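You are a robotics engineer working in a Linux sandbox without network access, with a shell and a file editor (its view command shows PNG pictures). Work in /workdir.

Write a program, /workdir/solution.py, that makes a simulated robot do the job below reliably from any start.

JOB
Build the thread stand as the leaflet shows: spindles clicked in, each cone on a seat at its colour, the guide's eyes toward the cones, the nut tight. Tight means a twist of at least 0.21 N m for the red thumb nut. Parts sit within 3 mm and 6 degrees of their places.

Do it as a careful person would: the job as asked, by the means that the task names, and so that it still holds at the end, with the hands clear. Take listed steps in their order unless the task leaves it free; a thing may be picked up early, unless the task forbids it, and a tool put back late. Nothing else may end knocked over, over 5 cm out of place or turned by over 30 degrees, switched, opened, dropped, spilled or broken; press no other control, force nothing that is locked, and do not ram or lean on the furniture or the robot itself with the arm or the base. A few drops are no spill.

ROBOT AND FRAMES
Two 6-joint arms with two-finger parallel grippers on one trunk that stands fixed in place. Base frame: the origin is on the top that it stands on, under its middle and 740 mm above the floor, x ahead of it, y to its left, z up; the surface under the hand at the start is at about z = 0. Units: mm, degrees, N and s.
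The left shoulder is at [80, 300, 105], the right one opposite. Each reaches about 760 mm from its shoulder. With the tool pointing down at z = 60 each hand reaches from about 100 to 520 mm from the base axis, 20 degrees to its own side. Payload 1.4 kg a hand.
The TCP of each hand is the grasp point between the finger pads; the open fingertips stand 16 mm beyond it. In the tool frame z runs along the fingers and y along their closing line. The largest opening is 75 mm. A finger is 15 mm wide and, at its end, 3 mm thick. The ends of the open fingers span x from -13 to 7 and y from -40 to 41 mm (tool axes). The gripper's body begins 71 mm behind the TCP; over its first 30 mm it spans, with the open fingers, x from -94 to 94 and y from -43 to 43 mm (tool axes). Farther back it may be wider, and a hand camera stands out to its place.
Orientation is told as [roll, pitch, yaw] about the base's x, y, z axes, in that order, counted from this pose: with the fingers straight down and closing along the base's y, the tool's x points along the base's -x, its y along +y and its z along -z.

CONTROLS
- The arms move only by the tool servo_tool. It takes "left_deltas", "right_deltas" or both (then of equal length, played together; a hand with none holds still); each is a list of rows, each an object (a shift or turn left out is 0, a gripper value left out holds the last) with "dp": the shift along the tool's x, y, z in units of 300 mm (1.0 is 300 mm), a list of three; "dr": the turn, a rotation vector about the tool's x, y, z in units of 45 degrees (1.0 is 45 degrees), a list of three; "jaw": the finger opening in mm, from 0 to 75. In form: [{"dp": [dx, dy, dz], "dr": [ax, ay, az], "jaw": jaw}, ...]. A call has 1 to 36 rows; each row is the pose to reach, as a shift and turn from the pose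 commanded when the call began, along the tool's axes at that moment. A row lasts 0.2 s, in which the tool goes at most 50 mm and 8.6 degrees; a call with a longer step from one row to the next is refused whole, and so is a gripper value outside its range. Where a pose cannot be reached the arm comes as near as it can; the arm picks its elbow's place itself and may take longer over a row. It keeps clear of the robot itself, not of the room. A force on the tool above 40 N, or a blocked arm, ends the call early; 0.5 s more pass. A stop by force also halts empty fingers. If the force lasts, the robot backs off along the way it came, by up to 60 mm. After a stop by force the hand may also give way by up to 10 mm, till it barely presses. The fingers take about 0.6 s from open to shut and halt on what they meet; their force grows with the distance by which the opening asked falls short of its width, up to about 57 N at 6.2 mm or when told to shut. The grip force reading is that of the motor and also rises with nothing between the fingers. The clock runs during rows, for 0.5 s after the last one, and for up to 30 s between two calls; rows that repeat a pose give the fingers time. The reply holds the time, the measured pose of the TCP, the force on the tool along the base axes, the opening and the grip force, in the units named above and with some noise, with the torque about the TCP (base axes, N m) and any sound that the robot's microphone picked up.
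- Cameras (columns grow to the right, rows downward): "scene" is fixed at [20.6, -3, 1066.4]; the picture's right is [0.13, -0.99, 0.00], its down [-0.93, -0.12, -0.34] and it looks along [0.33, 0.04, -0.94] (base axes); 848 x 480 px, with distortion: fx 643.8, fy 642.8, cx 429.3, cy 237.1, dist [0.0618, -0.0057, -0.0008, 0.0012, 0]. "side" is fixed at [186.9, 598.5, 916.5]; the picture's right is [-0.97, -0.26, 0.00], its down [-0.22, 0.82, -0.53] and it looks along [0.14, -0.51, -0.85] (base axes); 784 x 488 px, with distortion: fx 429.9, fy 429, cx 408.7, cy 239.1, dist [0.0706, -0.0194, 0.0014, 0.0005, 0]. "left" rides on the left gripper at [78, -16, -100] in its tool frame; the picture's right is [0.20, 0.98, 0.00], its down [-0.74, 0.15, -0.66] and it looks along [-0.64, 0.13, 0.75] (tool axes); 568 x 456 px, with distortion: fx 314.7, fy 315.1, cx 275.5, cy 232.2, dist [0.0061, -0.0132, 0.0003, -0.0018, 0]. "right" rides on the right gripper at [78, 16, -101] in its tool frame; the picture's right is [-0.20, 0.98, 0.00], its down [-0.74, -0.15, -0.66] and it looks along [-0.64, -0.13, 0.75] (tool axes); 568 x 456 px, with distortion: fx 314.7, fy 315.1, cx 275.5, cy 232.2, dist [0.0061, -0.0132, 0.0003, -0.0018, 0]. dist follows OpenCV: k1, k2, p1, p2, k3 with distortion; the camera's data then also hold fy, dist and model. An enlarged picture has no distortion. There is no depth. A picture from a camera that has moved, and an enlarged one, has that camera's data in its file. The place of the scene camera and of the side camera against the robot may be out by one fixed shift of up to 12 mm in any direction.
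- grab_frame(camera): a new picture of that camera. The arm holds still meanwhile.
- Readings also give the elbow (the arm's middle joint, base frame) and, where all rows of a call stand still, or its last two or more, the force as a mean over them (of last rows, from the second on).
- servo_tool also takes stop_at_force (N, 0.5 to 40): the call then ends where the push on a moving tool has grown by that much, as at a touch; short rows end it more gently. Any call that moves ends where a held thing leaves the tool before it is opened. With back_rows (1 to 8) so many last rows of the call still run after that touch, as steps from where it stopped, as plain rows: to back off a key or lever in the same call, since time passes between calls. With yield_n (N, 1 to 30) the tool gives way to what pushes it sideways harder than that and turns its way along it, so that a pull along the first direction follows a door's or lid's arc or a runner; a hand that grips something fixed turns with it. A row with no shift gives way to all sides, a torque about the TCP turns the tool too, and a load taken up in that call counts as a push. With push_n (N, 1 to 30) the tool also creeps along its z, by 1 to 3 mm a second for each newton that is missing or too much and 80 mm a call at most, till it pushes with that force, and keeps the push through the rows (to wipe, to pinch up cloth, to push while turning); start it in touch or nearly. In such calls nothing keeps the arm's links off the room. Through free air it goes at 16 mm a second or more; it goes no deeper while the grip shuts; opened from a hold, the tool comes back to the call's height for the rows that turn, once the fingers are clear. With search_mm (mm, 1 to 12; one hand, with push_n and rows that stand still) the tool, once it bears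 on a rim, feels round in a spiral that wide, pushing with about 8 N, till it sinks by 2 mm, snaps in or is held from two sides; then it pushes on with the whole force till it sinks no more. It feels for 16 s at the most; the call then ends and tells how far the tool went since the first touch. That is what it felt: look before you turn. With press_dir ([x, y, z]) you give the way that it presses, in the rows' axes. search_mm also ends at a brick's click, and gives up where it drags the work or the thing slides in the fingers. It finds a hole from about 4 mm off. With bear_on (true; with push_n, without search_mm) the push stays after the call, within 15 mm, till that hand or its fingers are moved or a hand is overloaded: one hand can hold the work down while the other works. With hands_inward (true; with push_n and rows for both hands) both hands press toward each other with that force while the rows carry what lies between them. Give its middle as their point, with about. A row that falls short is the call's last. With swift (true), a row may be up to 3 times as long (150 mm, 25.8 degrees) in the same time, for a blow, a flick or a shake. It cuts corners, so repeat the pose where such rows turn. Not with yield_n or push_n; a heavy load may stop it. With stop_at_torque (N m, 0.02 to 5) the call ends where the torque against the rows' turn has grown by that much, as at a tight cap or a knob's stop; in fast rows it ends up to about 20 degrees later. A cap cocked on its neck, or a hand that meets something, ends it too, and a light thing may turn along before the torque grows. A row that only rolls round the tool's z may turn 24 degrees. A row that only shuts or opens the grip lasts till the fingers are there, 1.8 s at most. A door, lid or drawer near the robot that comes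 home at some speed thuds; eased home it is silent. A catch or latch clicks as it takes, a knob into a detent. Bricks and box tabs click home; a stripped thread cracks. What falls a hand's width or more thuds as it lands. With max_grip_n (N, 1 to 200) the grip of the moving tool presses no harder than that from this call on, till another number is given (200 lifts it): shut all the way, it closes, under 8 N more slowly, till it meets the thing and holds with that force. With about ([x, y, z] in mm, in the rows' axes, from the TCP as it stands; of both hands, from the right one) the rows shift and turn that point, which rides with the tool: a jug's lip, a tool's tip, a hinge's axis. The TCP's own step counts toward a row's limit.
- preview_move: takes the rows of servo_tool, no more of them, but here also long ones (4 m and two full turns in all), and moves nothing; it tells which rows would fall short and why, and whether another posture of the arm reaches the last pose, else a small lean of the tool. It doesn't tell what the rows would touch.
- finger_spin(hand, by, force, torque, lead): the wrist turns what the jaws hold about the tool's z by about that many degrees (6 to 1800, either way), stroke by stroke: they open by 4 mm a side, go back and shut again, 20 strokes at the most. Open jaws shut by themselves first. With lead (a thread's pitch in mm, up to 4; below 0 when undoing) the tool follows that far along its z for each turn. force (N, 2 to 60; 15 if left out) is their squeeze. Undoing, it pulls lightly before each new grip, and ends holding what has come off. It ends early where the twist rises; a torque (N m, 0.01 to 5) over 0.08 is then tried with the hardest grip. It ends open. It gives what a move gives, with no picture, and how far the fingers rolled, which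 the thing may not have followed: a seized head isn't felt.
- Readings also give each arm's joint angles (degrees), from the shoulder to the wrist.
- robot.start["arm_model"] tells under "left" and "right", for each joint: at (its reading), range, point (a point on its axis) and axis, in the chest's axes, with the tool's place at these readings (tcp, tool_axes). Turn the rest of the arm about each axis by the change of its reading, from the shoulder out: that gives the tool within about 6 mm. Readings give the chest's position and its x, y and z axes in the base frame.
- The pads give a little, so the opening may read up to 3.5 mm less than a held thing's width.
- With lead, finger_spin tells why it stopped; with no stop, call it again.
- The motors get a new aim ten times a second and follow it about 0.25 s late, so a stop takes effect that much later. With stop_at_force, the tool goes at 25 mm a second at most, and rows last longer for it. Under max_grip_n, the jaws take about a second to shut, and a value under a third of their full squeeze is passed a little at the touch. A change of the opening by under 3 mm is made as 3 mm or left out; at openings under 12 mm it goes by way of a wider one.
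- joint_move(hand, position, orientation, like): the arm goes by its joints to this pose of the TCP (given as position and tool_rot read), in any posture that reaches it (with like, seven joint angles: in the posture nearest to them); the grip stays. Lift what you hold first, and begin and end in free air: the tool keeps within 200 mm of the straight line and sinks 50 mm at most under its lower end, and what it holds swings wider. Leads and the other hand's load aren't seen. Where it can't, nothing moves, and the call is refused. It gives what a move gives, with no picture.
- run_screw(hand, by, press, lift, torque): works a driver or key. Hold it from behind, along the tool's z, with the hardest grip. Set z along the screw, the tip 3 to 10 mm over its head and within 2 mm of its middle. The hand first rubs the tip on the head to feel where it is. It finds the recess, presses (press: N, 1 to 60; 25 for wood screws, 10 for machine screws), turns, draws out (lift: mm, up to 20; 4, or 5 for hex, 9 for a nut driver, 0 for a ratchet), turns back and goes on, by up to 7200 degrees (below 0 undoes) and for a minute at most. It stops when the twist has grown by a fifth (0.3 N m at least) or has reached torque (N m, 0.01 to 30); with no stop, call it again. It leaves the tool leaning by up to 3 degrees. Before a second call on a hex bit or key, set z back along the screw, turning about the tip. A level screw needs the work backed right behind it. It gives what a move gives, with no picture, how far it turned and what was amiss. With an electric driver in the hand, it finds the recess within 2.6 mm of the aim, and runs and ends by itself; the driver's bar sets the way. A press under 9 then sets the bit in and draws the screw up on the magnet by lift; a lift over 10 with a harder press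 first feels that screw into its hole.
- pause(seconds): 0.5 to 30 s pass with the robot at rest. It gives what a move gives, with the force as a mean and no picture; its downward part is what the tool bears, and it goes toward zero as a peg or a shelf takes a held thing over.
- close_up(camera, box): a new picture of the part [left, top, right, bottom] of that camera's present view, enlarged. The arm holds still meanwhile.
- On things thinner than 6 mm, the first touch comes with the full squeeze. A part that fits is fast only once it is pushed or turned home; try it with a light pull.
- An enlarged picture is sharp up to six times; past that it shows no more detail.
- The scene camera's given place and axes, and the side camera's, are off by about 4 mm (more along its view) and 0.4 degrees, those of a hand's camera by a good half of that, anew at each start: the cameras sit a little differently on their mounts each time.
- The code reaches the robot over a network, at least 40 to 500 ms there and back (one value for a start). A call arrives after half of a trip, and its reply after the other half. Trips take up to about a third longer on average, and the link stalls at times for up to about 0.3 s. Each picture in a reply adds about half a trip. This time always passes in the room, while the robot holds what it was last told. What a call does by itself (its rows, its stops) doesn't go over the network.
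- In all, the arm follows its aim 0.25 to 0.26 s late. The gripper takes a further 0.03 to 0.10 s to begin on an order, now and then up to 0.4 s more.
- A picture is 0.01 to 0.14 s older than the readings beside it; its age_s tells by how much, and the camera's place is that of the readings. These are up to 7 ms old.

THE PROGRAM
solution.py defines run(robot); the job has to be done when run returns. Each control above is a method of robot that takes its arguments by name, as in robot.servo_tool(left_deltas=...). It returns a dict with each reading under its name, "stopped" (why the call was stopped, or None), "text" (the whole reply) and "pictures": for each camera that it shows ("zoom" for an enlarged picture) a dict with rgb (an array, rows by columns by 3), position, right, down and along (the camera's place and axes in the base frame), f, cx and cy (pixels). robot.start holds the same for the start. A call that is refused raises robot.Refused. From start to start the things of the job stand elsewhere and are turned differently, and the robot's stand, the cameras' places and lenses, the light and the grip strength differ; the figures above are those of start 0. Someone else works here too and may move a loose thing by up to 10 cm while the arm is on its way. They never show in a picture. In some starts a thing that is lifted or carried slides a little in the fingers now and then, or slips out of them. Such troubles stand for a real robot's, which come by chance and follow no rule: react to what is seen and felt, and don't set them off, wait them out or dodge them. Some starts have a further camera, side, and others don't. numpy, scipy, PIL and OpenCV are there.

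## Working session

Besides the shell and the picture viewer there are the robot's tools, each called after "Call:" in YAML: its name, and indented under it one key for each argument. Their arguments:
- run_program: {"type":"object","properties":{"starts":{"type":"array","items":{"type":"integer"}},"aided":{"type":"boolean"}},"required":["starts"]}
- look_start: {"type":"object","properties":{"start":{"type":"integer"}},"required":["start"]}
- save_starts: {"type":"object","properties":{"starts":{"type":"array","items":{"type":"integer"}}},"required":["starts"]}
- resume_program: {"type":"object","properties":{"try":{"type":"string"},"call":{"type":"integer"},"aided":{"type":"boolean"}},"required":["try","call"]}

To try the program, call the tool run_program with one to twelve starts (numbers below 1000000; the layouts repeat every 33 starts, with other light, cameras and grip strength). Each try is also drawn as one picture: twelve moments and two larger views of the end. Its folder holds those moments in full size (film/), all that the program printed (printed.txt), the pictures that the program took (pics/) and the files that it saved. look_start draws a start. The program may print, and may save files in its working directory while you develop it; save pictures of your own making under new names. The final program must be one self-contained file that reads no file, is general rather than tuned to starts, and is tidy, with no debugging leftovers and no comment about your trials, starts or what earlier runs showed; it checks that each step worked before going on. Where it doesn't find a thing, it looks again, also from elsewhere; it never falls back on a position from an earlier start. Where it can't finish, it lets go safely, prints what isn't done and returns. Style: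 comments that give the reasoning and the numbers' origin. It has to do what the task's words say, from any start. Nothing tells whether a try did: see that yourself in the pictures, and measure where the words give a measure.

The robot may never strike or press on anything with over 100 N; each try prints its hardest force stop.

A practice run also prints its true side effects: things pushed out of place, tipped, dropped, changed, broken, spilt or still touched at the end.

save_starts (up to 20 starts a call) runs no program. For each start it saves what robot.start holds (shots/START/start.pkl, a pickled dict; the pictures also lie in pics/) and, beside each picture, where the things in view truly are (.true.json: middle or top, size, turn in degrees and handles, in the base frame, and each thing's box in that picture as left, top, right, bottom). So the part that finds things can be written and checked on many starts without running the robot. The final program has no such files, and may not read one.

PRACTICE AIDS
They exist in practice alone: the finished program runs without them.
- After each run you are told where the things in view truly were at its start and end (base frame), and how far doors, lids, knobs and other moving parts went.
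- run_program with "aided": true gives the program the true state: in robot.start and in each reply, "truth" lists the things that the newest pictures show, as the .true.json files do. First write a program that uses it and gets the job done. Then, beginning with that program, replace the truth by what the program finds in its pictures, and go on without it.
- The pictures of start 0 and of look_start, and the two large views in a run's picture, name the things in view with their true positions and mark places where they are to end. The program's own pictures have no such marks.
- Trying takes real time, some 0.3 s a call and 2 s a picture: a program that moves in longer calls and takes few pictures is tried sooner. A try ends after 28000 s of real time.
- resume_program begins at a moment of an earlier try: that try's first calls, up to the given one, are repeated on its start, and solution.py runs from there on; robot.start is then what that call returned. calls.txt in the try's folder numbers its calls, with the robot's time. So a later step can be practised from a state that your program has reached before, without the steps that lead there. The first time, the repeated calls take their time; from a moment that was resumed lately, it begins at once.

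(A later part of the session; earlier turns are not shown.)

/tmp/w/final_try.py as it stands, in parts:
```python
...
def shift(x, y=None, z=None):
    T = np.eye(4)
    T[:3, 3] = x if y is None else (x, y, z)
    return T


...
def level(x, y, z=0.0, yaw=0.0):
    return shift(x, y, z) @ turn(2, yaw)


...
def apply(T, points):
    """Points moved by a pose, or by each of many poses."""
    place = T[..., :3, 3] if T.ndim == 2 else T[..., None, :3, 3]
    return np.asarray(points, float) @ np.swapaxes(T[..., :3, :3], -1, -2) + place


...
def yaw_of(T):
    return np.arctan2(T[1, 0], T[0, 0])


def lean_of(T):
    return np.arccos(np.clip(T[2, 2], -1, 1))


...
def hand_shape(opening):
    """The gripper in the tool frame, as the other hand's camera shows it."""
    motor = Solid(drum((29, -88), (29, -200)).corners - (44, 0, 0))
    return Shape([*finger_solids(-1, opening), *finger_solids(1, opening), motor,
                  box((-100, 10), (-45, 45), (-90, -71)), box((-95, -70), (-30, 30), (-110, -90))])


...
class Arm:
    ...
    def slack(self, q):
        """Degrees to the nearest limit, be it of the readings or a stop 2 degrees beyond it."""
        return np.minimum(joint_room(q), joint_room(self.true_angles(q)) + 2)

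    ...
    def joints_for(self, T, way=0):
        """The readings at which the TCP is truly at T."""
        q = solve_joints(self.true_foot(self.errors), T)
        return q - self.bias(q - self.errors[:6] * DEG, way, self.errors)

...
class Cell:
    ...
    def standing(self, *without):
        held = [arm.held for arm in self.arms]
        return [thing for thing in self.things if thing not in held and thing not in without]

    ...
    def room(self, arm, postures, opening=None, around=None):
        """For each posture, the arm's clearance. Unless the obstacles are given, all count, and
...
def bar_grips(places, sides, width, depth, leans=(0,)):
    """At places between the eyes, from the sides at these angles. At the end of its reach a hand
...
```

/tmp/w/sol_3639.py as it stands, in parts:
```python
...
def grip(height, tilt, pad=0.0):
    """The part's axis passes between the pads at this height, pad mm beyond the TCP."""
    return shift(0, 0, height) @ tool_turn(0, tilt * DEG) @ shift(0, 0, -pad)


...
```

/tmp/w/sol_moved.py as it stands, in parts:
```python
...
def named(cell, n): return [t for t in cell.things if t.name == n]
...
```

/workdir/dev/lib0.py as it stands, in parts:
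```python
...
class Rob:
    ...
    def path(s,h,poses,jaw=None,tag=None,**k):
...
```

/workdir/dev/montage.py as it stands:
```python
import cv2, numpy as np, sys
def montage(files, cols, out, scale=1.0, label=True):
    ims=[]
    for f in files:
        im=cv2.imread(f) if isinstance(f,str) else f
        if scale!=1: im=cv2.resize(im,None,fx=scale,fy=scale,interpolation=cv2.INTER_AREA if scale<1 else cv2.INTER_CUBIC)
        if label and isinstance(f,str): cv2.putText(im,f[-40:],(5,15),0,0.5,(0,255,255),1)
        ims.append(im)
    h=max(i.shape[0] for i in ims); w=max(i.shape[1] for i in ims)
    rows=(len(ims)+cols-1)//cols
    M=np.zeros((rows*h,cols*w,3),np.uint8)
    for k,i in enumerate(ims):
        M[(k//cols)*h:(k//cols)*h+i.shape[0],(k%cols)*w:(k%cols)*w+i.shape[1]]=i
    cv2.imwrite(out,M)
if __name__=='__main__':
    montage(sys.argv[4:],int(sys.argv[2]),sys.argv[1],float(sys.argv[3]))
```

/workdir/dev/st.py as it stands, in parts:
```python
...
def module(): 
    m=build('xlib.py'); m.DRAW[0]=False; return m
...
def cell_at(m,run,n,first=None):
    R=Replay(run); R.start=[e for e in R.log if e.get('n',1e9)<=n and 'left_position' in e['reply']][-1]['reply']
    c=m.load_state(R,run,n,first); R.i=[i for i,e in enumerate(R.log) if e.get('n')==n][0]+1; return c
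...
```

View /workdir/runs/043_start226/film.png

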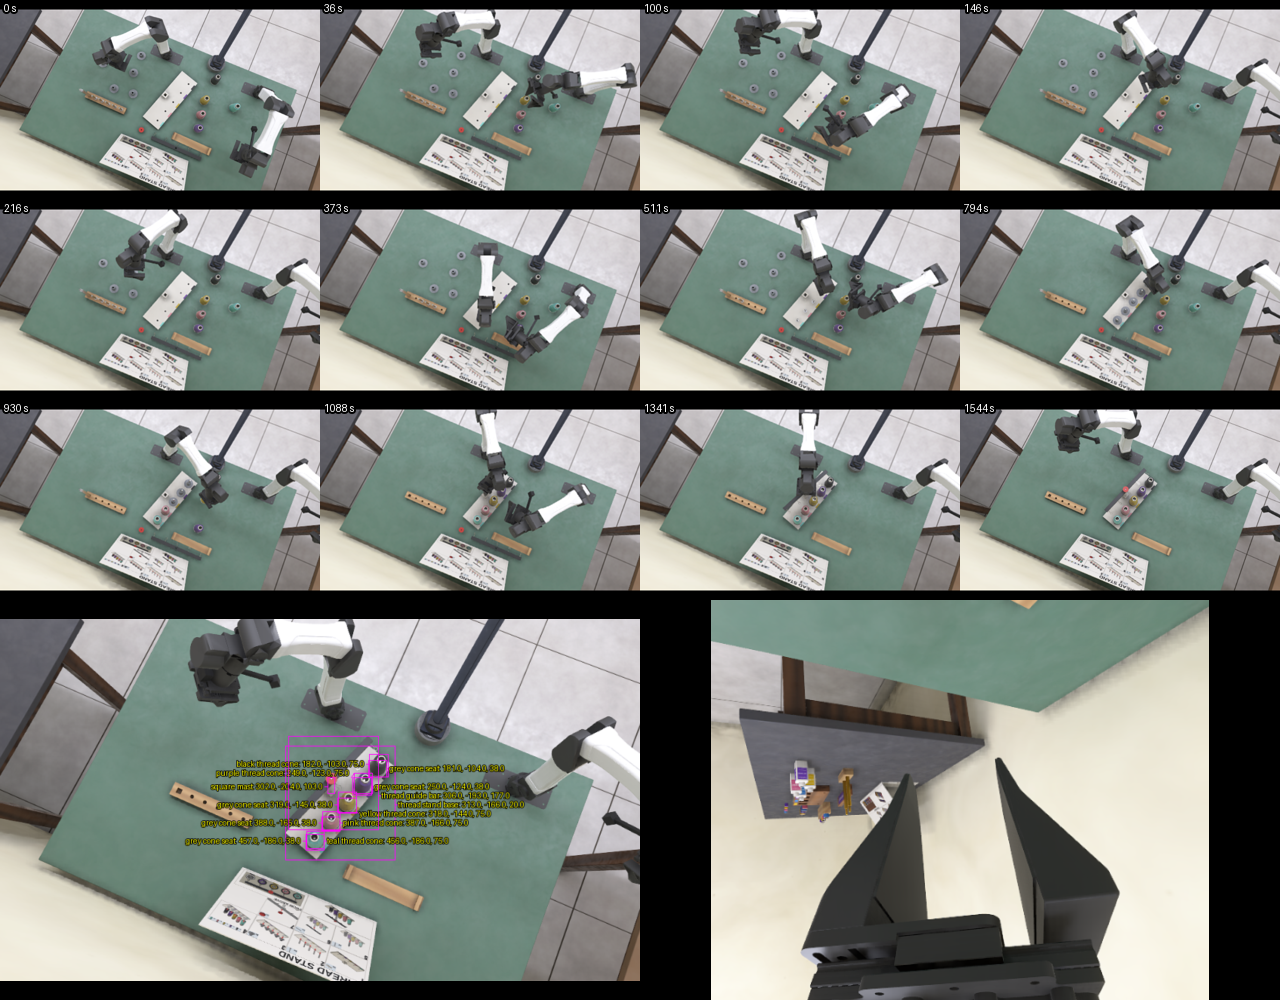

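Call:
run_program:
  starts: [231,235,240,245,250,258]
  aided: false

```text
start 231: the program ran to its end; ended at 1755 s after 779 calls; force stops 0; side effects: none; picture: runs/044_start231/film.png
truly, at the start (base frame, mm): thread stand base middle [357.0, 2.0, 20.0], turned -89.0 degrees; grey cone seat middle [178.0, -227.0, 17.0], turned 94.0 degrees; teal thread cone middle [331.0, 472.0, 50.0], turned -114.0 degrees; grey cone seat middle [260.0, -235.0, 17.0], turned -137.0 degrees; pink thread cone middle [358.0, 299.0, 50.0], turned -67.0 degrees; grey cone seat middle [232.0, -405.0, 17.0], turned 169.0 degrees; yellow thread cone middle [191.0, 31.0, 50.0], turned 11.0 degrees; grey cone seat middle [435.0, -250.0, 17.0], turned 90.0 degrees; purple thread cone middle [332.0, 385.0, 50.0], turned 79.0 degrees; grey cone seat middle [328.0, -360.0, 17.0], turned 111.0 degrees; black thread cone middle [240.0, 336.0, 50.0], turned -149.0 degrees; square mast middle [485.0, -415.0, 104.0], turned -90.0 degrees; thread guide bar middle [487.0, 250.0, 20.0], turned -90.0 degrees; steel spindle middle [485.0, -205.0, 57.0], turned 90.0 degrees; steel spindle middle [485.0, -247.0, 57.0], turned 90.0 degrees; steel spindle middle [485.0, -289.0, 57.0], turned 90.0 degrees
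truly, at the end (base frame, mm): thread stand base middle [357.0, 2.0, 20.0], turned -89.0 degrees; grey cone seat middle [335.0, 2.0, 38.0], turned 109.0 degrees; teal thread cone middle [330.0, 147.0, 75.0], turned 180.0 degrees; grey cone seat middle [333.0, 74.0, 38.0], turned -94.0 degrees; pink thread cone middle [332.0, 73.0, 75.0], turned -108.0 degrees; grey cone seat middle [337.0, -70.0, 38.0], turned -129.0 degrees; yellow thread cone middle [334.0, 2.0, 75.0], turned 21.0 degrees; grey cone seat middle [338.0, -142.0, 38.0], turned 104.0 degrees; purple thread cone middle [336.0, -69.0, 75.0], turned 8.0 degrees; grey cone seat middle [331.0, 146.0, 38.0], turned -175.0 degrees; black thread cone middle [337.0, -141.0, 75.0], turned 176.0 degrees; square mast middle [397.0, 3.0, 103.0], turned -90.0 degrees; thread guide bar middle [385.0, 3.0, 177.0], turned -90.0 degrees; steel spindle middle [339.0, -143.0, 55.0], turned 137.0 degrees; steel spindle middle [332.0, 145.0, 55.0], turned 151.0 degrees; steel spindle middle [337.0, -71.0, 55.0], turned 136.0 degrees
Trouble: the nut is not where it was.
The thread stand is built.

start 235: the program ran to its end; ended at 1920 s after 833 calls; force stops 0; side effects: none; picture: runs/044_start235/film.png
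truly, at the start (base frame, mm): thread stand base middle [375.0, -68.0, 20.0], turned -91.0 degrees; grey cone seat middle [151.0, -259.0, 17.0], turned 98.0 degrees; teal thread cone middle [185.0, 323.0, 50.0], turned -20.0 degrees; grey cone seat middle [229.0, -356.0, 17.0], turned 98.0 degrees; pink thread cone middle [408.0, 197.0, 50.0], turned -79.0 degrees; grey cone seat middle [271.0, -599.0, 17.0], turned -3.0 degrees; yellow thread cone middle [246.0, -51.0, 50.0], turned 101.0 degrees; grey cone seat middle [365.0, -328.0, 17.0], turned -3.0 degrees; purple thread cone middle [312.0, 334.0, 50.0], turned -152.0 degrees; grey cone seat middle [397.0, -425.0, 17.0], turned -70.0 degrees; black thread cone middle [144.0, 187.0, 50.0], turned -172.0 degrees; square mast middle [485.0, -515.0, 104.0], turned -90.0 degrees; thread guide bar middle [533.0, 23.0, 19.0], turned 92.0 degrees; steel spindle middle [485.0, -305.0, 57.0], turned 90.0 degrees; steel spindle middle [485.0, -347.0, 57.0], turned 90.0 degrees; steel spindle middle [485.0, -389.0, 57.0], turned 90.0 degrees
truly, at the end (base frame, mm): thread stand base middle [375.0, -68.0, 20.0], turned -91.0 degrees; grey cone seat middle [354.0, 4.0, 38.0], turned -85.0 degrees; teal thread cone middle [355.0, 76.0, 75.0], turned -91.0 degrees; grey cone seat middle [356.0, 76.0, 38.0], turned -172.0 degrees; pink thread cone middle [353.0, 5.0, 75.0], turned -113.0 degrees; grey cone seat middle [351.0, -139.0, 38.0], turned 66.0 degrees; yellow thread cone middle [353.0, -67.0, 75.0], turned 115.0 degrees; grey cone seat middle [353.0, -67.0, 38.0], turned 27.0 degrees; purple thread cone middle [351.0, -139.0, 75.0], turned 113.0 degrees; grey cone seat middle [350.0, -212.0, 38.0], turned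 -70.0 degrees; black thread cone middle [348.0, -211.0, 75.0], turned 114.0 degrees; square mast middle [415.0, -69.0, 103.0], turned -92.0 degrees; thread guide bar middle [403.0, -69.0, 177.0], turned -92.0 degrees; steel spindle middle [350.0, -212.0, 55.0], turned 119.0 degrees; steel spindle middle [352.0, -140.0, 55.0], turned 133.0 degrees; steel spindle middle [356.0, 76.0, 55.0], turned 164.0 degrees
The thread stand is built.

start 240: the program ran to its end; ended at 1770 s after 823 calls; force stops 0; side effects: none; picture: runs/044_start240/film.png
truly, at the start (base frame, mm): thread stand base middle [356.0, -167.0, 20.0], turned -99.0 degrees; grey cone seat middle [151.0, -408.0, 17.0], turned 18.0 degrees; teal thread cone middle [139.0, 228.0, 50.0], turned 153.0 degrees; grey cone seat middle [212.0, -533.0, 17.0], turned 152.0 degrees; pink thread cone middle [409.0, 87.0, 50.0], turned 120.0 degrees; grey cone seat middle [210.0, -702.0, 17.0], turned -145.0 degrees; yellow thread cone middle [157.0, -56.0, 50.0], turned 85.0 degrees; grey cone seat middle [347.0, -408.0, 17.0], turned -124.0 degrees; purple thread cone middle [262.0, 69.0, 50.0], turned -160.0 degrees; grey cone seat middle [329.0, -540.0, 17.0], turned 76.0 degrees; black thread cone middle [138.0, 55.0, 50.0], turned -20.0 degrees; square mast middle [485.0, -615.0, 104.0], turned -90.0 degrees; thread guide bar middle [562.0, -79.0, 6.0], turned -92.0 degrees; steel spindle middle [485.0, -405.0, 57.0], turned 90.0 degrees; steel spindle middle [485.0, -447.0, 57.0], turned 90.0 degrees; steel spindle middle [485.0, -489.0, 57.0], turned 90.0 degrees
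truly, at the end (base frame, mm): thread stand base middle [356.0, -167.0, 20.0], turned -99.0 degrees; grey cone seat middle [345.0, -93.0, 38.0], turned 100.0 degrees; teal thread cone middle [355.0, -22.0, 75.0], turned 79.0 degrees; grey cone seat middle [334.0, -164.0, 38.0], turned -125.0 degrees; pink thread cone middle [344.0, -93.0, 75.0], turned 110.0 degrees; grey cone seat middle [356.0, -22.0, 38.0], turned -48.0 degrees; yellow thread cone middle [333.0, -164.0, 75.0], turned 55.0 degrees; grey cone seat middle [311.0, -306.0, 38.0], turned -119.0 degrees; purple thread cone middle [321.0, -235.0, 75.0], turned 170.0 degrees; grey cone seat middle [322.0, -235.0, 38.0], turned 119.0 degrees; black thread cone middle [310.0, -306.0, 75.0], turned -90.0 degrees; square mast middle [396.0, -173.0, 103.0], turned -100.0 degrees; thread guide bar middle [383.0, -171.0, 177.0], turned -100.0 degrees; steel spindle middle [312.0, -306.0, 55.0], turned 111.0 degrees; steel spindle middle [323.0, -235.0, 55.0], turned 111.0 degrees; steel spindle middle [334.0, -164.0, 55.0], turned 126.0 degrees
Trouble: the seat is not where it was.
Trouble: the base is not where it was.
The thread stand is built.

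start 245: the program ran to its end; ended at 1771 s after 736 calls; force stops 0; side effects: none; picture: runs/044_start245/film.png
truly, at the start (base frame, mm): thread stand base middle [365.0, -210.0, 20.0], turned -91.0 degrees; grey cone seat middle [161.0, -293.0, 17.0], turned -169.0 degrees; teal thread cone middle [375.0, 312.0, 50.0], turned -56.0 degrees; grey cone seat middle [140.0, -459.0, 17.0], turned 118.0 degrees; pink thread cone middle [399.0, 99.0, 50.0], turned -62.0 degrees; grey cone seat middle [230.0, -663.0, 17.0], turned 97.0 degrees; yellow thread cone middle [203.0, -98.0, 50.0], turned -29.0 degrees; grey cone seat middle [233.0, -450.0, 17.0], turned -12.0 degrees; purple thread cone middle [396.0, 189.0, 50.0], turned 160.0 degrees; grey cone seat middle [311.0, -592.0, 17.0], turned 72.0 degrees; black thread cone middle [246.0, 166.0, 50.0], turned -153.0 degrees; square mast middle [485.0, -615.0, 104.0], turned -90.0 degrees; thread guide bar middle [531.0, 99.0, 6.0], turned -87.0 degrees; steel spindle middle [485.0, -405.0, 57.0], turned 90.0 degrees; steel spindle middle [485.0, -447.0, 57.0], turned 90.0 degrees; steel spindle middle [485.0, -489.0, 57.0], turned 90.0 degrees
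truly, at the end (base frame, mm): thread stand base middle [364.0, -210.0, 20.0], turned -91.0 degrees; grey cone seat middle [344.0, -66.0, 38.0], turned 8.0 degrees; teal thread cone middle [343.0, -64.0, 75.0], turned -99.0 degrees; grey cone seat middle [343.0, -138.0, 38.0], turned -120.0 degrees; pink thread cone middle [341.0, -138.0, 75.0], turned -63.0 degrees; grey cone seat middle [341.0, -282.0, 38.0], turned 157.0 degrees; yellow thread cone middle [343.0, -208.0, 75.0], turned -38.0 degrees; grey cone seat middle [342.0, -210.0, 38.0], turned 65.0 degrees; purple thread cone middle [340.0, -282.0, 75.0], turned 103.0 degrees; grey cone seat middle [340.0, -354.0, 38.0], turned 116.0 degrees; black thread cone middle [339.0, -353.0, 75.0], turned 129.0 degrees; square mast middle [404.0, -210.0, 103.0], turned -94.0 degrees; thread guide bar middle [391.0, -210.0, 177.0], turned -92.0 degrees; steel spindle middle [341.0, -354.0, 55.0], turned 89.0 degrees; steel spindle middle [342.0, -282.0, 55.0], turned 104.0 degrees; steel spindle middle [342.0, -210.0, 55.0], turned 119.0 degrees
The thread stand is built.

start 250: the program ran to its end; ended at 1694 s after 769 calls; force stops 0; side effects: none; picture: runs/044_start250/film.png
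truly, at the start (base frame, mm): thread stand base middle [338.0, -84.0, 20.0], turned -74.0 degrees; grey cone seat middle [157.0, -228.0, 17.0], turned 48.0 degrees; teal thread cone middle [300.0, 356.0, 50.0], turned 9.0 degrees; grey cone seat middle [200.0, -427.0, 17.0], turned -73.0 degrees; pink thread cone middle [407.0, 188.0, 50.0], turned 31.0 degrees; grey cone seat middle [362.0, -590.0, 17.0], turned -68.0 degrees; yellow thread cone middle [272.0, 156.0, 50.0], turned 117.0 degrees; grey cone seat middle [284.0, -366.0, 17.0], turned -76.0 degrees; purple thread cone middle [330.0, 269.0, 50.0], turned -10.0 degrees; grey cone seat middle [419.0, -484.0, 17.0], turned -116.0 degrees; black thread cone middle [187.0, 181.0, 50.0], turned -16.0 degrees; square mast middle [485.0, -515.0, 104.0], turned -90.0 degrees; thread guide bar middle [534.0, 122.0, 16.0], turned 80.0 degrees; steel spindle middle [485.0, -305.0, 57.0], turned 90.0 degrees; steel spindle middle [485.0, -347.0, 57.0], turned 90.0 degrees; steel spindle middle [485.0, -389.0, 57.0], turned 90.0 degrees
truly, at the end (base frame, mm): thread stand base middle [338.0, -84.0, 20.0], turned -74.0 degrees; grey cone seat middle [296.0, -21.0, 38.0], turned 126.0 degrees; teal thread cone middle [274.0, 49.0, 75.0], turned -41.0 degrees; grey cone seat middle [276.0, 48.0, 38.0], turned 64.0 degrees; pink thread cone middle [295.0, -20.0, 75.0], turned -6.0 degrees; grey cone seat middle [316.0, -90.0, 38.0], turned 7.0 degrees; yellow thread cone middle [315.0, -91.0, 75.0], turned 128.0 degrees; grey cone seat middle [337.0, -159.0, 38.0], turned -16.0 degrees; purple thread cone middle [336.0, -159.0, 75.0], turned -69.0 degrees; grey cone seat middle [357.0, -229.0, 38.0], turned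 -71.0 degrees; black thread cone middle [356.0, -228.0, 75.0], turned -71.0 degrees; square mast middle [377.0, -73.0, 103.0], turned -73.0 degrees; thread guide bar middle [365.0, -76.0, 177.0], turned -73.0 degrees; steel spindle middle [357.0, -229.0, 55.0], turned 62.0 degrees; steel spindle middle [337.0, -159.0, 55.0], turned 136.0 degrees; steel spindle middle [317.0, -90.0, 55.0], turned 151.0 degrees
Trouble: the seat is not where it was.
The thread stand is built.

start 258: the program ran to its end; ended at 1529 s after 677 calls; force stops 0; side effects: none; picture: runs/044_start258/film.png
truly, at the start (base frame, mm): thread stand base middle [344.0, 21.0, 20.0], turned -87.0 degrees; grey cone seat middle [162.0, -161.0, 17.0], turned -97.0 degrees; teal thread cone middle [136.0, 397.0, 50.0], turned 153.0 degrees; grey cone seat middle [292.0, -376.0, 17.0], turned 71.0 degrees; pink thread cone middle [445.0, 313.0, 50.0], turned -71.0 degrees; grey cone seat middle [298.0, -525.0, 17.0], turned -103.0 degrees; yellow thread cone middle [151.0, 209.0, 50.0], turned 105.0 degrees; grey cone seat middle [304.0, -288.0, 17.0], turned -12.0 degrees; purple thread cone middle [364.0, 372.0, 50.0], turned 161.0 degrees; grey cone seat middle [394.0, -377.0, 17.0], turned 26.0 degrees; black thread cone middle [363.0, 280.0, 50.0], turned 98.0 degrees; square mast middle [485.0, -415.0, 104.0], turned -90.0 degrees; thread guide bar middle [533.0, 159.0, 19.0], turned 89.0 degrees; steel spindle middle [485.0, -205.0, 57.0], turned 90.0 degrees; steel spindle middle [485.0, -247.0, 57.0], turned 90.0 degrees; steel spindle middle [485.0, -289.0, 57.0], turned 90.0 degrees
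truly, at the end (base frame, mm): thread stand base middle [344.0, 21.0, 20.0], turned -87.0 degrees; grey cone seat middle [321.0, 20.0, 38.0], turned -52.0 degrees; teal thread cone middle [312.0, 164.0, 75.0], turned 46.0 degrees; grey cone seat middle [329.0, -124.0, 38.0], turned 111.0 degrees; pink thread cone middle [316.0, 93.0, 75.0], turned -112.0 degrees; grey cone seat middle [325.0, -52.0, 38.0], turned -35.0 degrees; yellow thread cone middle [320.0, 19.0, 75.0], turned 98.0 degrees; grey cone seat middle [317.0, 92.0, 38.0], turned 50.0 degrees; purple thread cone middle [324.0, -51.0, 75.0], turned 88.0 degrees; grey cone seat middle [313.0, 163.0, 38.0], turned 105.0 degrees; black thread cone middle [328.0, -123.0, 75.0], turned 43.0 degrees; square mast middle [383.0, 23.0, 103.0], turned -87.0 degrees; thread guide bar middle [548.0, 157.0, 6.0], turned 91.0 degrees; steel spindle middle [314.0, 164.0, 55.0], turned 153.0 degrees; steel spindle middle [329.0, -124.0, 55.0], turned 78.0 degrees; steel spindle middle [318.0, 92.0, 55.0], turned 168.0 degrees
Trouble: the spindle has not clicked in.
Trouble: the bar has slipped out of the fingers.
Trouble: no grip takes the bar to its place.
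Trouble: no grip takes the bar to its place.
Trouble: no grip takes the bar to its place.
Trouble: no grip takes the bar to its place.
Trouble: no grip takes the bar to its place.
Trouble: no grip takes the bar to its place.
Trouble: no grip takes the bar to its place.
Trouble: no grip takes the bar to its place.
Giving up, as no grip takes the bar to its place. Not done: bar, nut.
```

```bash
cd /workdir
grep -h " measure <.*cone" runs/041_*/notes.txt | sed -E 's/.*(rot\[[^]]*\] mm\[[^]]*\]).*/\1/' | python3 -c "
import sys,re,numpy as np
a=np.array([[float(v) for v in re.findall(r'-?\d+\.?\d*',l)] for l in sys.stdin if 'mm' in l])
print(len(a)); r=np.hypot(a[:,3],a[:,4]); print(np.sort(r).round(1)); print(a.mean(0).round(2), a.std(0).round(2))"; grep -h " measure <seat" runs/041_*/notes.txt | sed -E 's/.*(rot\[[^]]*\] mm\[[^]]*\]).*/\1/' | python3 -c "
import sys,re,numpy as np
a=np.array([[float(v) for v in re.findall(r'-?\d+\.?\d*',l)] for l in sys.stdin if 'mm' in l])
print(len(a)); r=np.hypot(a[:,3],a[:,4]); print(np.sort(r).round(1)); print(a.mean(0).round(2), a.std(0).round(2))"
```

```text
40
[0.3 0.6 0.7 1.  1.  1.2 1.2 1.2 1.2 1.3 1.4 1.4 1.5 1.5 1.6 1.6 1.6 1.7
 1.7 1.7 1.8 1.8 1.8 1.9 1.9 1.9 2.  2.  2.1 2.1 2.1 2.1 2.2 2.2 2.2 2.2
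 2.3 2.3 2.3 2.4]
[-0.05 -0.08  0.   -0.94  0.65 -0.16] [0.09 0.12 0.   0.84 1.01 0.35]
40
[0.1 0.2 0.3 0.3 0.3 0.4 0.4 0.4 0.4 0.4 0.4 0.5 0.5 0.5 0.5 0.5 0.5 0.5
 0.5 0.5 0.6 0.6 0.6 0.6 0.6 0.6 0.6 0.6 0.7 0.7 0.7 0.8 0.8 0.8 0.8 0.8
 0.8 0.9 1.1 1.6]
[ 0.   -0.06 -0.   -0.31 -0.12 -0.23] [0.25 0.21 0.   0.36 0.4  0.2 ]
```

View /workdir/runs/044_start258/film.png

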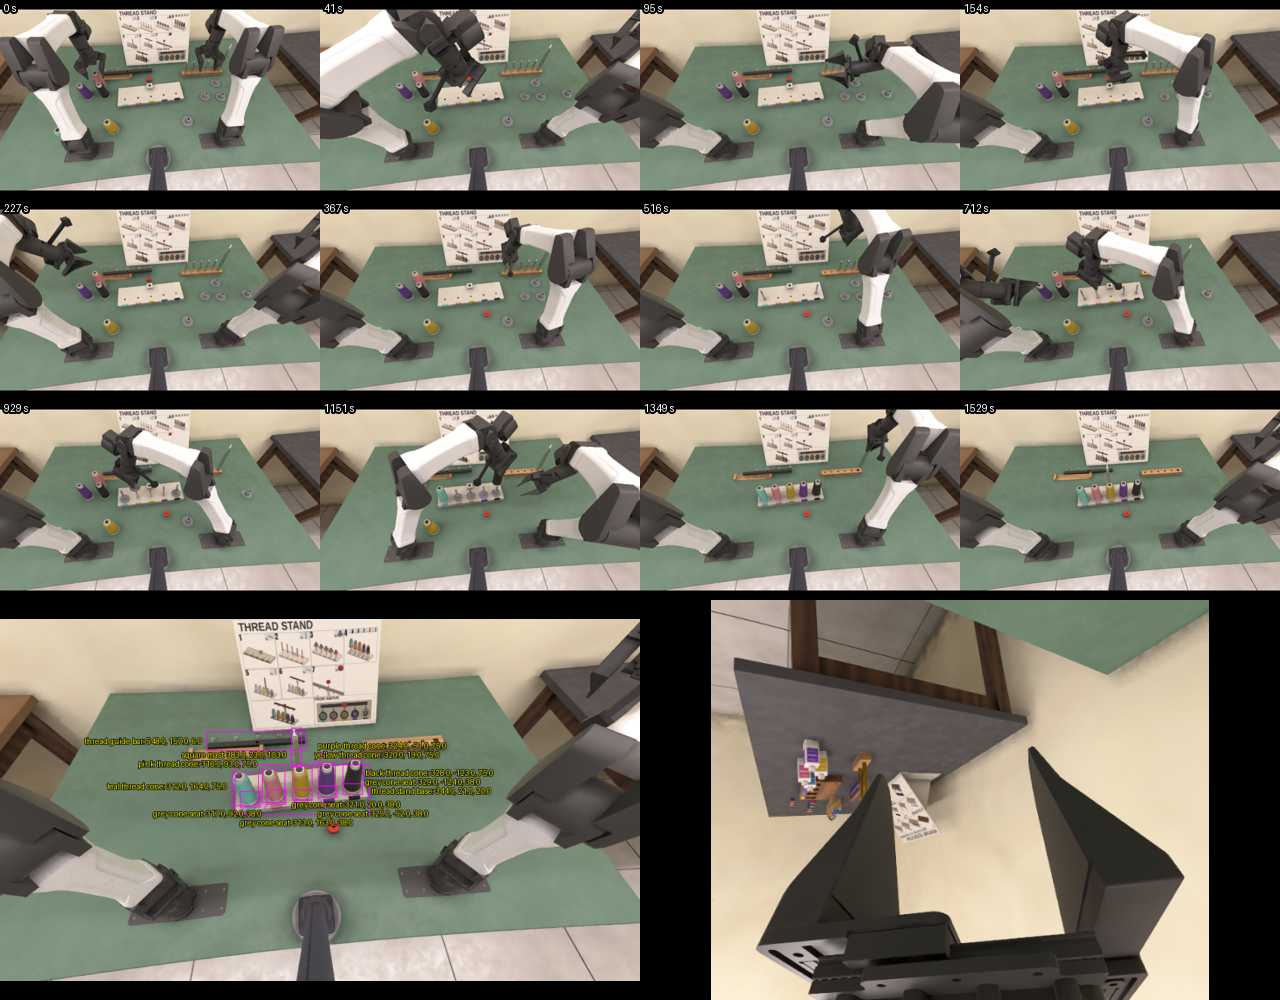

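```bash
cd /workdir; cat dev/st.py; grep -E "STATE|PLAN (bar|relay)|TROUBLE" runs/041_start93/notes.txt | cut -c1-150 | tail -12; grep -n "" runs/044_start258/calls.txt | tail -45 | cut -c1-110; ls runs/044_start258/pics | tail -14
```

```text
"""Offline access to the states and pictures of full runs."""
import sys; sys.path.insert(0,'/workdir/dev')
from off import *
import re
def module(): 
    m=build('xlib.py'); m.DRAW[0]=False; return m
def states(run): return sorted(int(re.findall(r'state_(\d+)',f)[0]) for f in glob.glob(f'/workdir/runs/{run}/state_*.pkl'))
def cell_at(m,run,n,first=None):
    R=Replay(run); R.start=[e for e in R.log if e.get('n',1e9)<=n and 'left_position' in e['reply']][-1]['reply']
    c=m.load_state(R,run,n,first); R.i=[i for i,e in enumerate(R.log) if e.get('n')==n][0]+1; return c
def views_of(m,run,only=None):
    st=pickle.load(open(f'/workdir/runs/{run}/state_{states(run)[0]}.pkl','rb'))
    return run_views(m,run,[a['errors'] for a in st['arms']],only)[1]
[537] STATE pink cone clock 1264
[560] STATE purple cone clock 1312
[588] STATE yellow cone clock 1372
[618] STATE mast clock 1436
[618] PLAN relay bar 12.08 7.11 ['left'] [360. 420.]
[634] PLAN bar 3.02 [('left', 20, 41)]
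[645] TROUBLE the bar has slipped out of the fingers e 1959, in lift
[682] PLAN bar 3.17 [('left', 20, 41)]
[691] TROUBLE the bar has slipped out of the fingers e 1959, in lift
[731] PLAN bar 3.39 [('left', 20, 35)]
[785] STATE bar clock 1795
[823] STATE nut clock 1879
633:633 1442.3 s servo_tool
634:634 1444.3 s servo_tool
635:635 1449.2 s servo_tool
636:636 1449.5 s close_up
637:637 1452.0 s servo_tool
638:638 1452.3 s close_up
639:639 1454.8 s servo_tool
640:640 1457.0 s servo_tool
641:641 1459.9 s servo_tool
642:642 1460.9 s joint_move
643:643 1462.7 s servo_tool
644:644 1465.5 s servo_tool
645:645 1467.6 s servo_tool
646:646 1469.4 s servo_tool
647:647 1474.3 s servo_tool
648:648 1474.6 s grab_frame
649:649 1477.2 s servo_tool
650:650 1477.5 s grab_frame
651:651 1479.9 s servo_tool
652:652 1480.2 s grab_frame
653:653 1482.8 s servo_tool
654:654 1483.1 s grab_frame
655:655 1485.5 s servo_tool
656:656 1485.8 s grab_frame
657:657 1488.8 s servo_tool
658:658 1489.1 s grab_frame
659:659 1491.3 s servo_tool
660:660 1491.6 s grab_frame
661:661 1494.8 s servo_tool
662:662 1495.2 s grab_frame
663:663 1498.5 s servo_tool
664:664 1498.9 s grab_frame
665:665 1502.3 s servo_tool
666:666 1502.6 s grab_frame
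667:667 1507.6 s servo_tool
668:668 1509.0 s servo_tool
669:669 1515.5 s servo_tool
670:670 1515.8 s grab_frame
671:671 1518.2 s servo_tool
672:672 1518.5 s grab_frame
673:673 1520.8 s servo_tool
674:674 1521.2 s grab_frame
675:675 1523.7 s servo_tool
676:676 1524.0 s grab_frame
677:677 1528.4 s servo_tool
718_left.json
718_left.png
720_left.json
720_left.png
722_left.json
722_left.png
726_right.json
726_right.png
728_right.json
728_right.png
731_right.json
731_right.png
733_right.json
733_right.png
```

```bash
cd /workdir; cat dev/off.py | head -50; cat > /tmp/w/b1.py <<'EOF'
import sys; sys.path.insert(0,'/workdir/dev')
from st import *
m=module(); np=m.np
c=cell_at(m,'041_start93',618)
for t in c.things:
    if t.name in('bar','rest','leaflet','base','mast','rack','nut'): print(t.name,t.T[:3,3].round(1),round(m.yaw_of(t.T)/m.DEG,1),round(m.lean_of(t.T)/m.DEG,1))
print([a.foot[:3,3] for a in c.arms])
bar=m.named(c,'bar')[0]
bar.T=m.level(548,157,0,91*m.DEG)@m.shift(0,12.7,0)
print(bar.T[:3,3])
arm=c.arms[0]; around=c.standing(bar)
import itertools
grips=m.bar_grips((-20,20,-36,36,-108,108,-140,140),(0,),20,12,(0,-10,10,-15,15,-20,20,-25,25))
rows=[]
for (t,x,side,flip,lean),g in zip(itertools.product((10,25,-15,35,41),(-20,20,-36,36,-108,108,-140,140),(0,),(0,1),(0,-10,10,-15,15,-20,20,-25,25)),grips):
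    T=bar.T@g.roll@g.pose
    q=arm.joints_for(np.stack([T@m.shift(0,0,-40),T@m.shift(0,0,-20),T,m.shift(0,0,15)@T,m.shift(0,0,30)@T]))
    s=arm.slack(q).min()
    if s>0:
        gaps=[c.room(arm,q[:3],37,[o]).min() for o in around if o.name in('rest','leaflet')]
        rows.append((t,x,flip,lean,round(s,1),np.round(gaps,1).tolist(),round(c.room(arm,q[:3],37,around).min(),1),round(m.apply(T,m.hand_shape(37).corners)[:,2].min(),1)))
print([o.name for o in around if o.name in('rest','leaflet')])
for r in rows:
    if abs(r[3])<=15 or abs(r[1])==20: print(*r)
EOF
python3 /tmp/w/b1.py 2>&1 | head -120
```

```text
import sys; sys.path.insert(0,'/workdir/dev')
from fake import *
from montage import montage
np.set_printoptions(precision=2,suppress=True,linewidth=170)
def build(*extra):
    src=''.join(open(f).read() for f in sorted(glob.glob('/workdir/src/*.py')))+''.join(open('/workdir/dev/'+f).read() for f in ('devtools.py',)+extra)
    p=f'/tmp/w/sol_{os.getpid()}.py'; open(p,'w').write(src); m=load_module(p); m.ECHO[0]=True; return m
def run_views(m,run,errors=None,only=None):
    """all pictures of a run as Views with calibrated cameras: {n:(view,eye,q,way)}"""
    R=Replay(run); c=m.Cell(R); c.unknown=[]
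    if errors is None: errors=pickle.load(open(R.dir+'/cal.pkl','rb'))['errors']
    for a,e in zip(c.arms,errors): a.errors=e
    out={}
    for e in R.log:
        if 'refused' in e: continue
        if 'left_position' in e['reply']:
            c.reply=e['reply']; [a.update() for a in c.arms]
        if e['reply']['pictures'] and (only is None or e['n'] in only):
            name=e['args']['camera']; eye={'left':c.arms[0],'right':c.arms[1]}.get(name,name)
            T=eye.tcp()@eye.lens_mount() if name in('left','right') else c.places[name]
            v=m.View(list(R.reply(e)['pictures'].values())[0],m.Thing(name,None,T),c.blockers(eye)); v.tcps=[a.tcp() for a in c.arms]; v.reply=c.reply
            v.rgb=list(R.reply(e)['pictures'].values())[0]['rgb']; out[e['n']]=v
    return c,out
def plane(v,O,ex,ey,xs,ys,s,step=None,gain=1):
    """picture of the plane O + x ex + y ey, with a mm grid"""
    x=np.arange(xs[0],xs[1],1/s); y=np.arange(ys[1],ys[0],-1/s); X,Y=np.meshgrid(x,y)
    P=np.array(O,float)+X[...,None]*np.array(ex)+Y[...,None]*np.array(ey); px=v.project(P).astype(np.float32)
    im=cv2.remap(np.ascontiguousarray(v.rgb[...,::-1]),px[...,0],px[...,1],cv2.INTER_CUBIC)
    if gain!=1: im=(255*(im/255.)**gain).astype(np.uint8)
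    if step:
        g=im.copy()
        for a in np.arange(np.ceil(xs[0]/step)*step,xs[1],step): u=int(round((a-xs[0])*s)); cv2.line(g,(u,0),(u,len(y)),(255,255,0),1)
        for a in np.arange(np.ceil(ys[0]/step)*step,ys[1],step): u=int(round((ys[1]-a)*s)); cv2.line(g,(0,u),(len(x),u),(255,255,0),1)
        im=cv2.addWeighted(im,.75,g,.25,0)
        for a in np.arange(np.ceil(xs[0]/step/2)*step*2,xs[1],2*step): cv2.putText(im,f'{a:g}',(int((a-xs[0])*s)-5,10),0,.35,(0,0,255),1)
        for a in np.arange(np.ceil(ys[0]/step/2)*step*2,ys[1],2*step): cv2.putText(im,f'{a:g}',(0,int((ys[1]-a)*s)+4),0,.35,(0,0,255),1)
    return im
def tile(ims,cols,out='/workdir/dev/m1.png',scale=1): montage(ims,cols,out,scale)
def side(m,v,T,xs,zs,s,step,gain=1):
    d=v.camera.T[:3,3]-T[:3,3]; ex=m.unit(np.cross(T[:3,2],d)); return plane(v,T[:3,3],ex,T[:3,2],xs,zs,s,step,gain)
def tune(m,make,p0,cases,reach=3,rounds=4,sd=2.):
    """cases: list of (views, T, cov). Fits shape parameters and poses together."""
    from scipy.optimize import least_squares
    p=np.array(p0,float); Ts=[c[1] for c in cases]; n=len(p)
    for r in range(rounds):
        data=[]; S=make(*p); dS=[make(*(p+1e-3*e)) for e in np.eye(n)]
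        for k,(vs,T0,cov) in enumerate(cases):
            for v in vs:
                eye=m.apply(m.inv(Ts[k]),v.camera.T[:3,3]); rows=S.edges(eye); t=m.Thing('x',S,Ts[k])
                pts,px,nr,col=v.outline(t)
base [344.7  21.    0. ] -86.8 0.0
leaflet [596.4  57.5   0.2] -89.1 0.0
rack [ 487.3 -312.1    0. ] 90.0 0.0
mast [384.7  23.2   6.9] -86.8 0.0
bar [521.3 158.8  13.5] 88.9 3.5
rest [502.4 247.    0.1] 88.2 0.0
nut [149.2 -61.1   0. ] -60.3 0.0
[array([ 60., 300.,   0.]), array([  60., -300.,    0.])]
[535.3  156.78   0.  ]
['leaflet', 'rest']
10 -20 0 -10 7.7 [11.4, -3.7] -3.7 1.3
10 -20 0 -15 7.0 [11.3, -3.5] -3.5 1.2
10 -20 0 -20 6.4 [11.2, -2.9] -2.9 1.0
10 -20 0 -25 5.9 [11.1, -2.1] -2.1 0.9
10 -20 1 -10 26.7 [11.4, -1.4] -1.4 1.3
10 -20 1 -15 36.1 [11.3, -1.2] -1.2 1.2
10 -20 1 -20 44.8 [11.2, -1.4] -1.4 1.0
10 -20 1 -25 50.0 [11.1, -1.8] -1.8 0.9
10 20 0 -10 12.6 [11.4, -3.9] -3.9 1.3
10 20 0 -15 12.1 [11.3, -3.8] -3.8 1.2
10 20 0 -20 11.6 [11.2, -3.7] -3.7 1.0
10 20 0 -25 11.3 [11.1, -3.2] -3.2 0.9
10 20 1 0 5.6 [11.8, -3.9] -3.9 1.8
10 20 1 -10 28.7 [11.4, -3.9] -3.9 1.3
10 20 1 -15 38.0 [11.3, -3.7] -3.7 1.2
10 20 1 -20 45.2 [11.2, -3.3] -3.3 1.0
10 20 1 -25 45.3 [11.1, -3.2] -3.2 0.9
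10 -36 0 -10 5.8 [11.4, 0.3] 0.3 1.3
10 -36 0 -15 5.0 [11.3, 0.2] 0.2 1.2
10 -36 1 -10 25.6 [11.4, 3.6] 3.6 1.3
10 -36 1 -15 35.1 [11.3, 3.4] 3.4 1.2
10 36 0 0 0.6 [11.8, -3.9] -3.9 1.8
10 36 0 -10 14.7 [11.4, -3.9] -3.9 1.3
10 36 0 -15 14.2 [11.3, -3.8] -3.8 1.2
10 36 1 0 6.9 [11.8, -3.9] -3.9 1.8
10 36 1 -10 29.2 [11.4, -3.9] -3.9 1.3
10 36 1 -15 38.4 [11.3, -3.8] -3.8 1.2
10 -108 1 -10 12.0 [11.4, 11.4] 11.4 1.3
10 -108 1 -15 26.9 [11.3, 11.3] 7.9 1.2
10 108 0 0 6.9 [11.8, -3.9] -3.9 1.8
10 108 0 -10 24.3 [11.4, -3.9] -3.9 1.3
10 108 0 -15 24.1 [11.3, -3.8] -3.8 1.2
10 108 1 0 9.1 [11.8, -3.9] -3.9 1.8
10 108 1 -10 29.8 [11.4, -3.9] -3.9 1.3
10 108 1 -15 33.5 [11.3, -3.8] -3.8 1.2
10 -140 1 -15 14.5 [11.3, 11.3] -7.3 1.2
10 140 0 0 8.2 [11.8, -3.9] -3.9 1.8
10 140 0 -10 28.6 [11.4, -3.9] -3.9 1.3
10 140 0 -15 28.6 [11.3, -3.8] -3.8 1.2
10 140 1 0 8.8 [11.8, -3.9] -3.9 1.8
10 140 1 -10 29.0 [11.4, -3.9] -3.9 1.3
10 140 1 -15 29.1 [11.3, -3.8] -3.8 1.2
25 -20 1 0 14.4 [11.8, -1.7] -1.7 1.8
25 -20 1 -10 35.5 [11.4, -1.4] -1.4 1.3
25 -20 1 -15 43.8 [11.3, -1.2] -1.2 1.2
25 -20 1 -20 43.9 [11.2, -1.1] -1.1 1.0
25 -20 1 -25 43.9 [11.1, -0.9] -0.9 0.9
25 20 0 -10 3.5 [11.4, -1.9] -1.9 1.3
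25 20 0 -15 2.4 [11.3, -1.5] -1.5 1.2
25 20 0 -20 1.3 [11.2, -1.5] -1.5 1.0
25 20 0 -25 0.5 [11.1, -1.8] -1.8 0.9
25 20 1 0 13.9 [11.8, -1.7] -1.7 1.8
25 20 1 -10 34.4 [11.4, -1.9] -1.9 1.3
25 20 1 -15 38.4 [11.3, -1.8] -1.8 1.2
25 20 1 -20 38.5 [11.2, -1.5] -1.5 1.0
25 20 1 -25 38.6 [11.1, -1.8] -1.8 0.9
25 -36 1 0 14.2 [11.8, 3.3] 3.3 1.8
25 -36 1 -10 35.7 [11.4, 2.7] 2.7 1.3
25 -36 1 -15 44.7 [11.3, 2.7] 2.7 1.2
25 36 0 -10 5.5 [11.4, -1.9] -1.9 1.3
25 36 0 -15 4.5 [11.3, -2.0] -2.0 1.2
25 36 1 0 13.4 [11.8, -1.7] -1.7 1.8
25 36 1 -10 33.7 [11.4, -1.9] -1.9 1.3
25 36 1 -15 36.1 [11.3, -2.0] -2.0 1.2
25 -108 1 -10 33.4 [11.4, 11.4] 11.4 1.3
25 -108 1 -15 42.8 [11.3, 11.3] 11.3 1.2
25 108 0 -10 15.4 [11.4, -1.9] -1.9 1.3
25 108 0 -15 14.9 [11.3, -2.0] -2.0 1.2
25 108 1 0 9.1 [11.8, -1.7] -1.7 1.8
25 108 1 -10 25.5 [11.4, -1.9] -1.9 1.3
25 108 1 -15 25.5 [11.3, -2.0] -2.0 1.2
25 -140 1 -10 30.3 [11.4, 11.4] 11.4 1.3
25 -140 1 -15 40.5 [11.3, 11.3] 9.9 1.2
25 140 0 0 3.5 [11.8, -1.7] -1.7 1.8
25 140 0 -10 20.1 [11.4, -1.9] -1.9 1.3
25 140 0 -15 19.8 [11.3, -2.0] -2.0 1.2
25 140 1 0 6.1 [11.8, -1.7] -1.7 1.8
25 140 1 -10 20.7 [11.4, -1.9] -1.9 1.3
25 140 1 -15 20.6 [11.3, -2.0] -2.0 1.2
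-15 -20 0 0 15.6 [11.7, -3.4] -3.4 1.7
-15 -20 0 -10 18.3 [11.3, -3.8] -3.8 1.2
-15 -20 0 -15 18.1 [11.1, -3.9] -3.9 1.0
-15 -20 0 -20 18.1 [11.0, -3.4] -3.4 0.9
-15 -20 0 -25 18.2 [11.0, -2.6] -2.6 0.8
-15 -20 1 -15 11.4 [11.2, -3.5] -3.5 1.0
-15 -20 1 -20 22.3 [11.1, -3.3] -3.3 0.9
-15 -20 1 -25 31.6 [11.0, -2.5] -3.1 0.8
-15 20 0 0 15.0 [11.7, -3.4] -3.4 1.7
-15 20 0 -10 23.5 [11.3, -3.8] -3.8 1.2
-15 20 0 -15 23.4 [11.1, -4.0] -4.0 1.0
-15 20 0 -20 23.4 [11.0, -3.7] -3.7 0.9
-15 20 0 -25 23.4 [11.0, -3.7] -3.7 0.8
-15 20 1 -10 9.1 [11.3, -3.8] -3.8 1.2
-15 20 1 -15 20.0 [11.2, -4.0] -4.0 1.0
-15 20 1 -20 29.3 [11.1, -3.8] -3.8 0.9
-15 20 1 -25 38.0 [11.0, -3.9] -3.9 0.8
-15 -36 0 0 15.5 [11.7, -0.4] -0.4 1.7
-15 -36 0 -10 16.2 [11.3, -0.9] -0.9 1.2
-15 -36 0 -15 16.1 [11.1, -1.2] -1.2 1.0
-15 -36 1 -15 5.8 [11.2, 3.1] -0.3 1.0
-15 36 0 0 14.5 [11.7, -3.4] -3.4 1.7
-15 36 0 -10 25.6 [11.3, -3.8] -3.8 1.2
-15 36 0 -15 25.6 [11.1, -4.0] -4.0 1.0
-15 36 1 -10 12.5 [11.3, -3.8] -3.8 1.2
-15 36 1 -15 22.6 [11.2, -4.0] -4.0 1.0
-15 -108 0 0 8.2 [11.7, 11.7] 11.7 1.7
-15 -108 0 -10 7.6 [11.3, 11.3] 11.3 1.2
-15 -108 0 -15 7.5 [11.1, 11.1] 11.1 1.0
-15 108 0 0 10.7 [11.7, -3.4] -3.4 1.7
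-15 108 0 -10 30.1 [11.3, -3.8] -3.8 1.2
```

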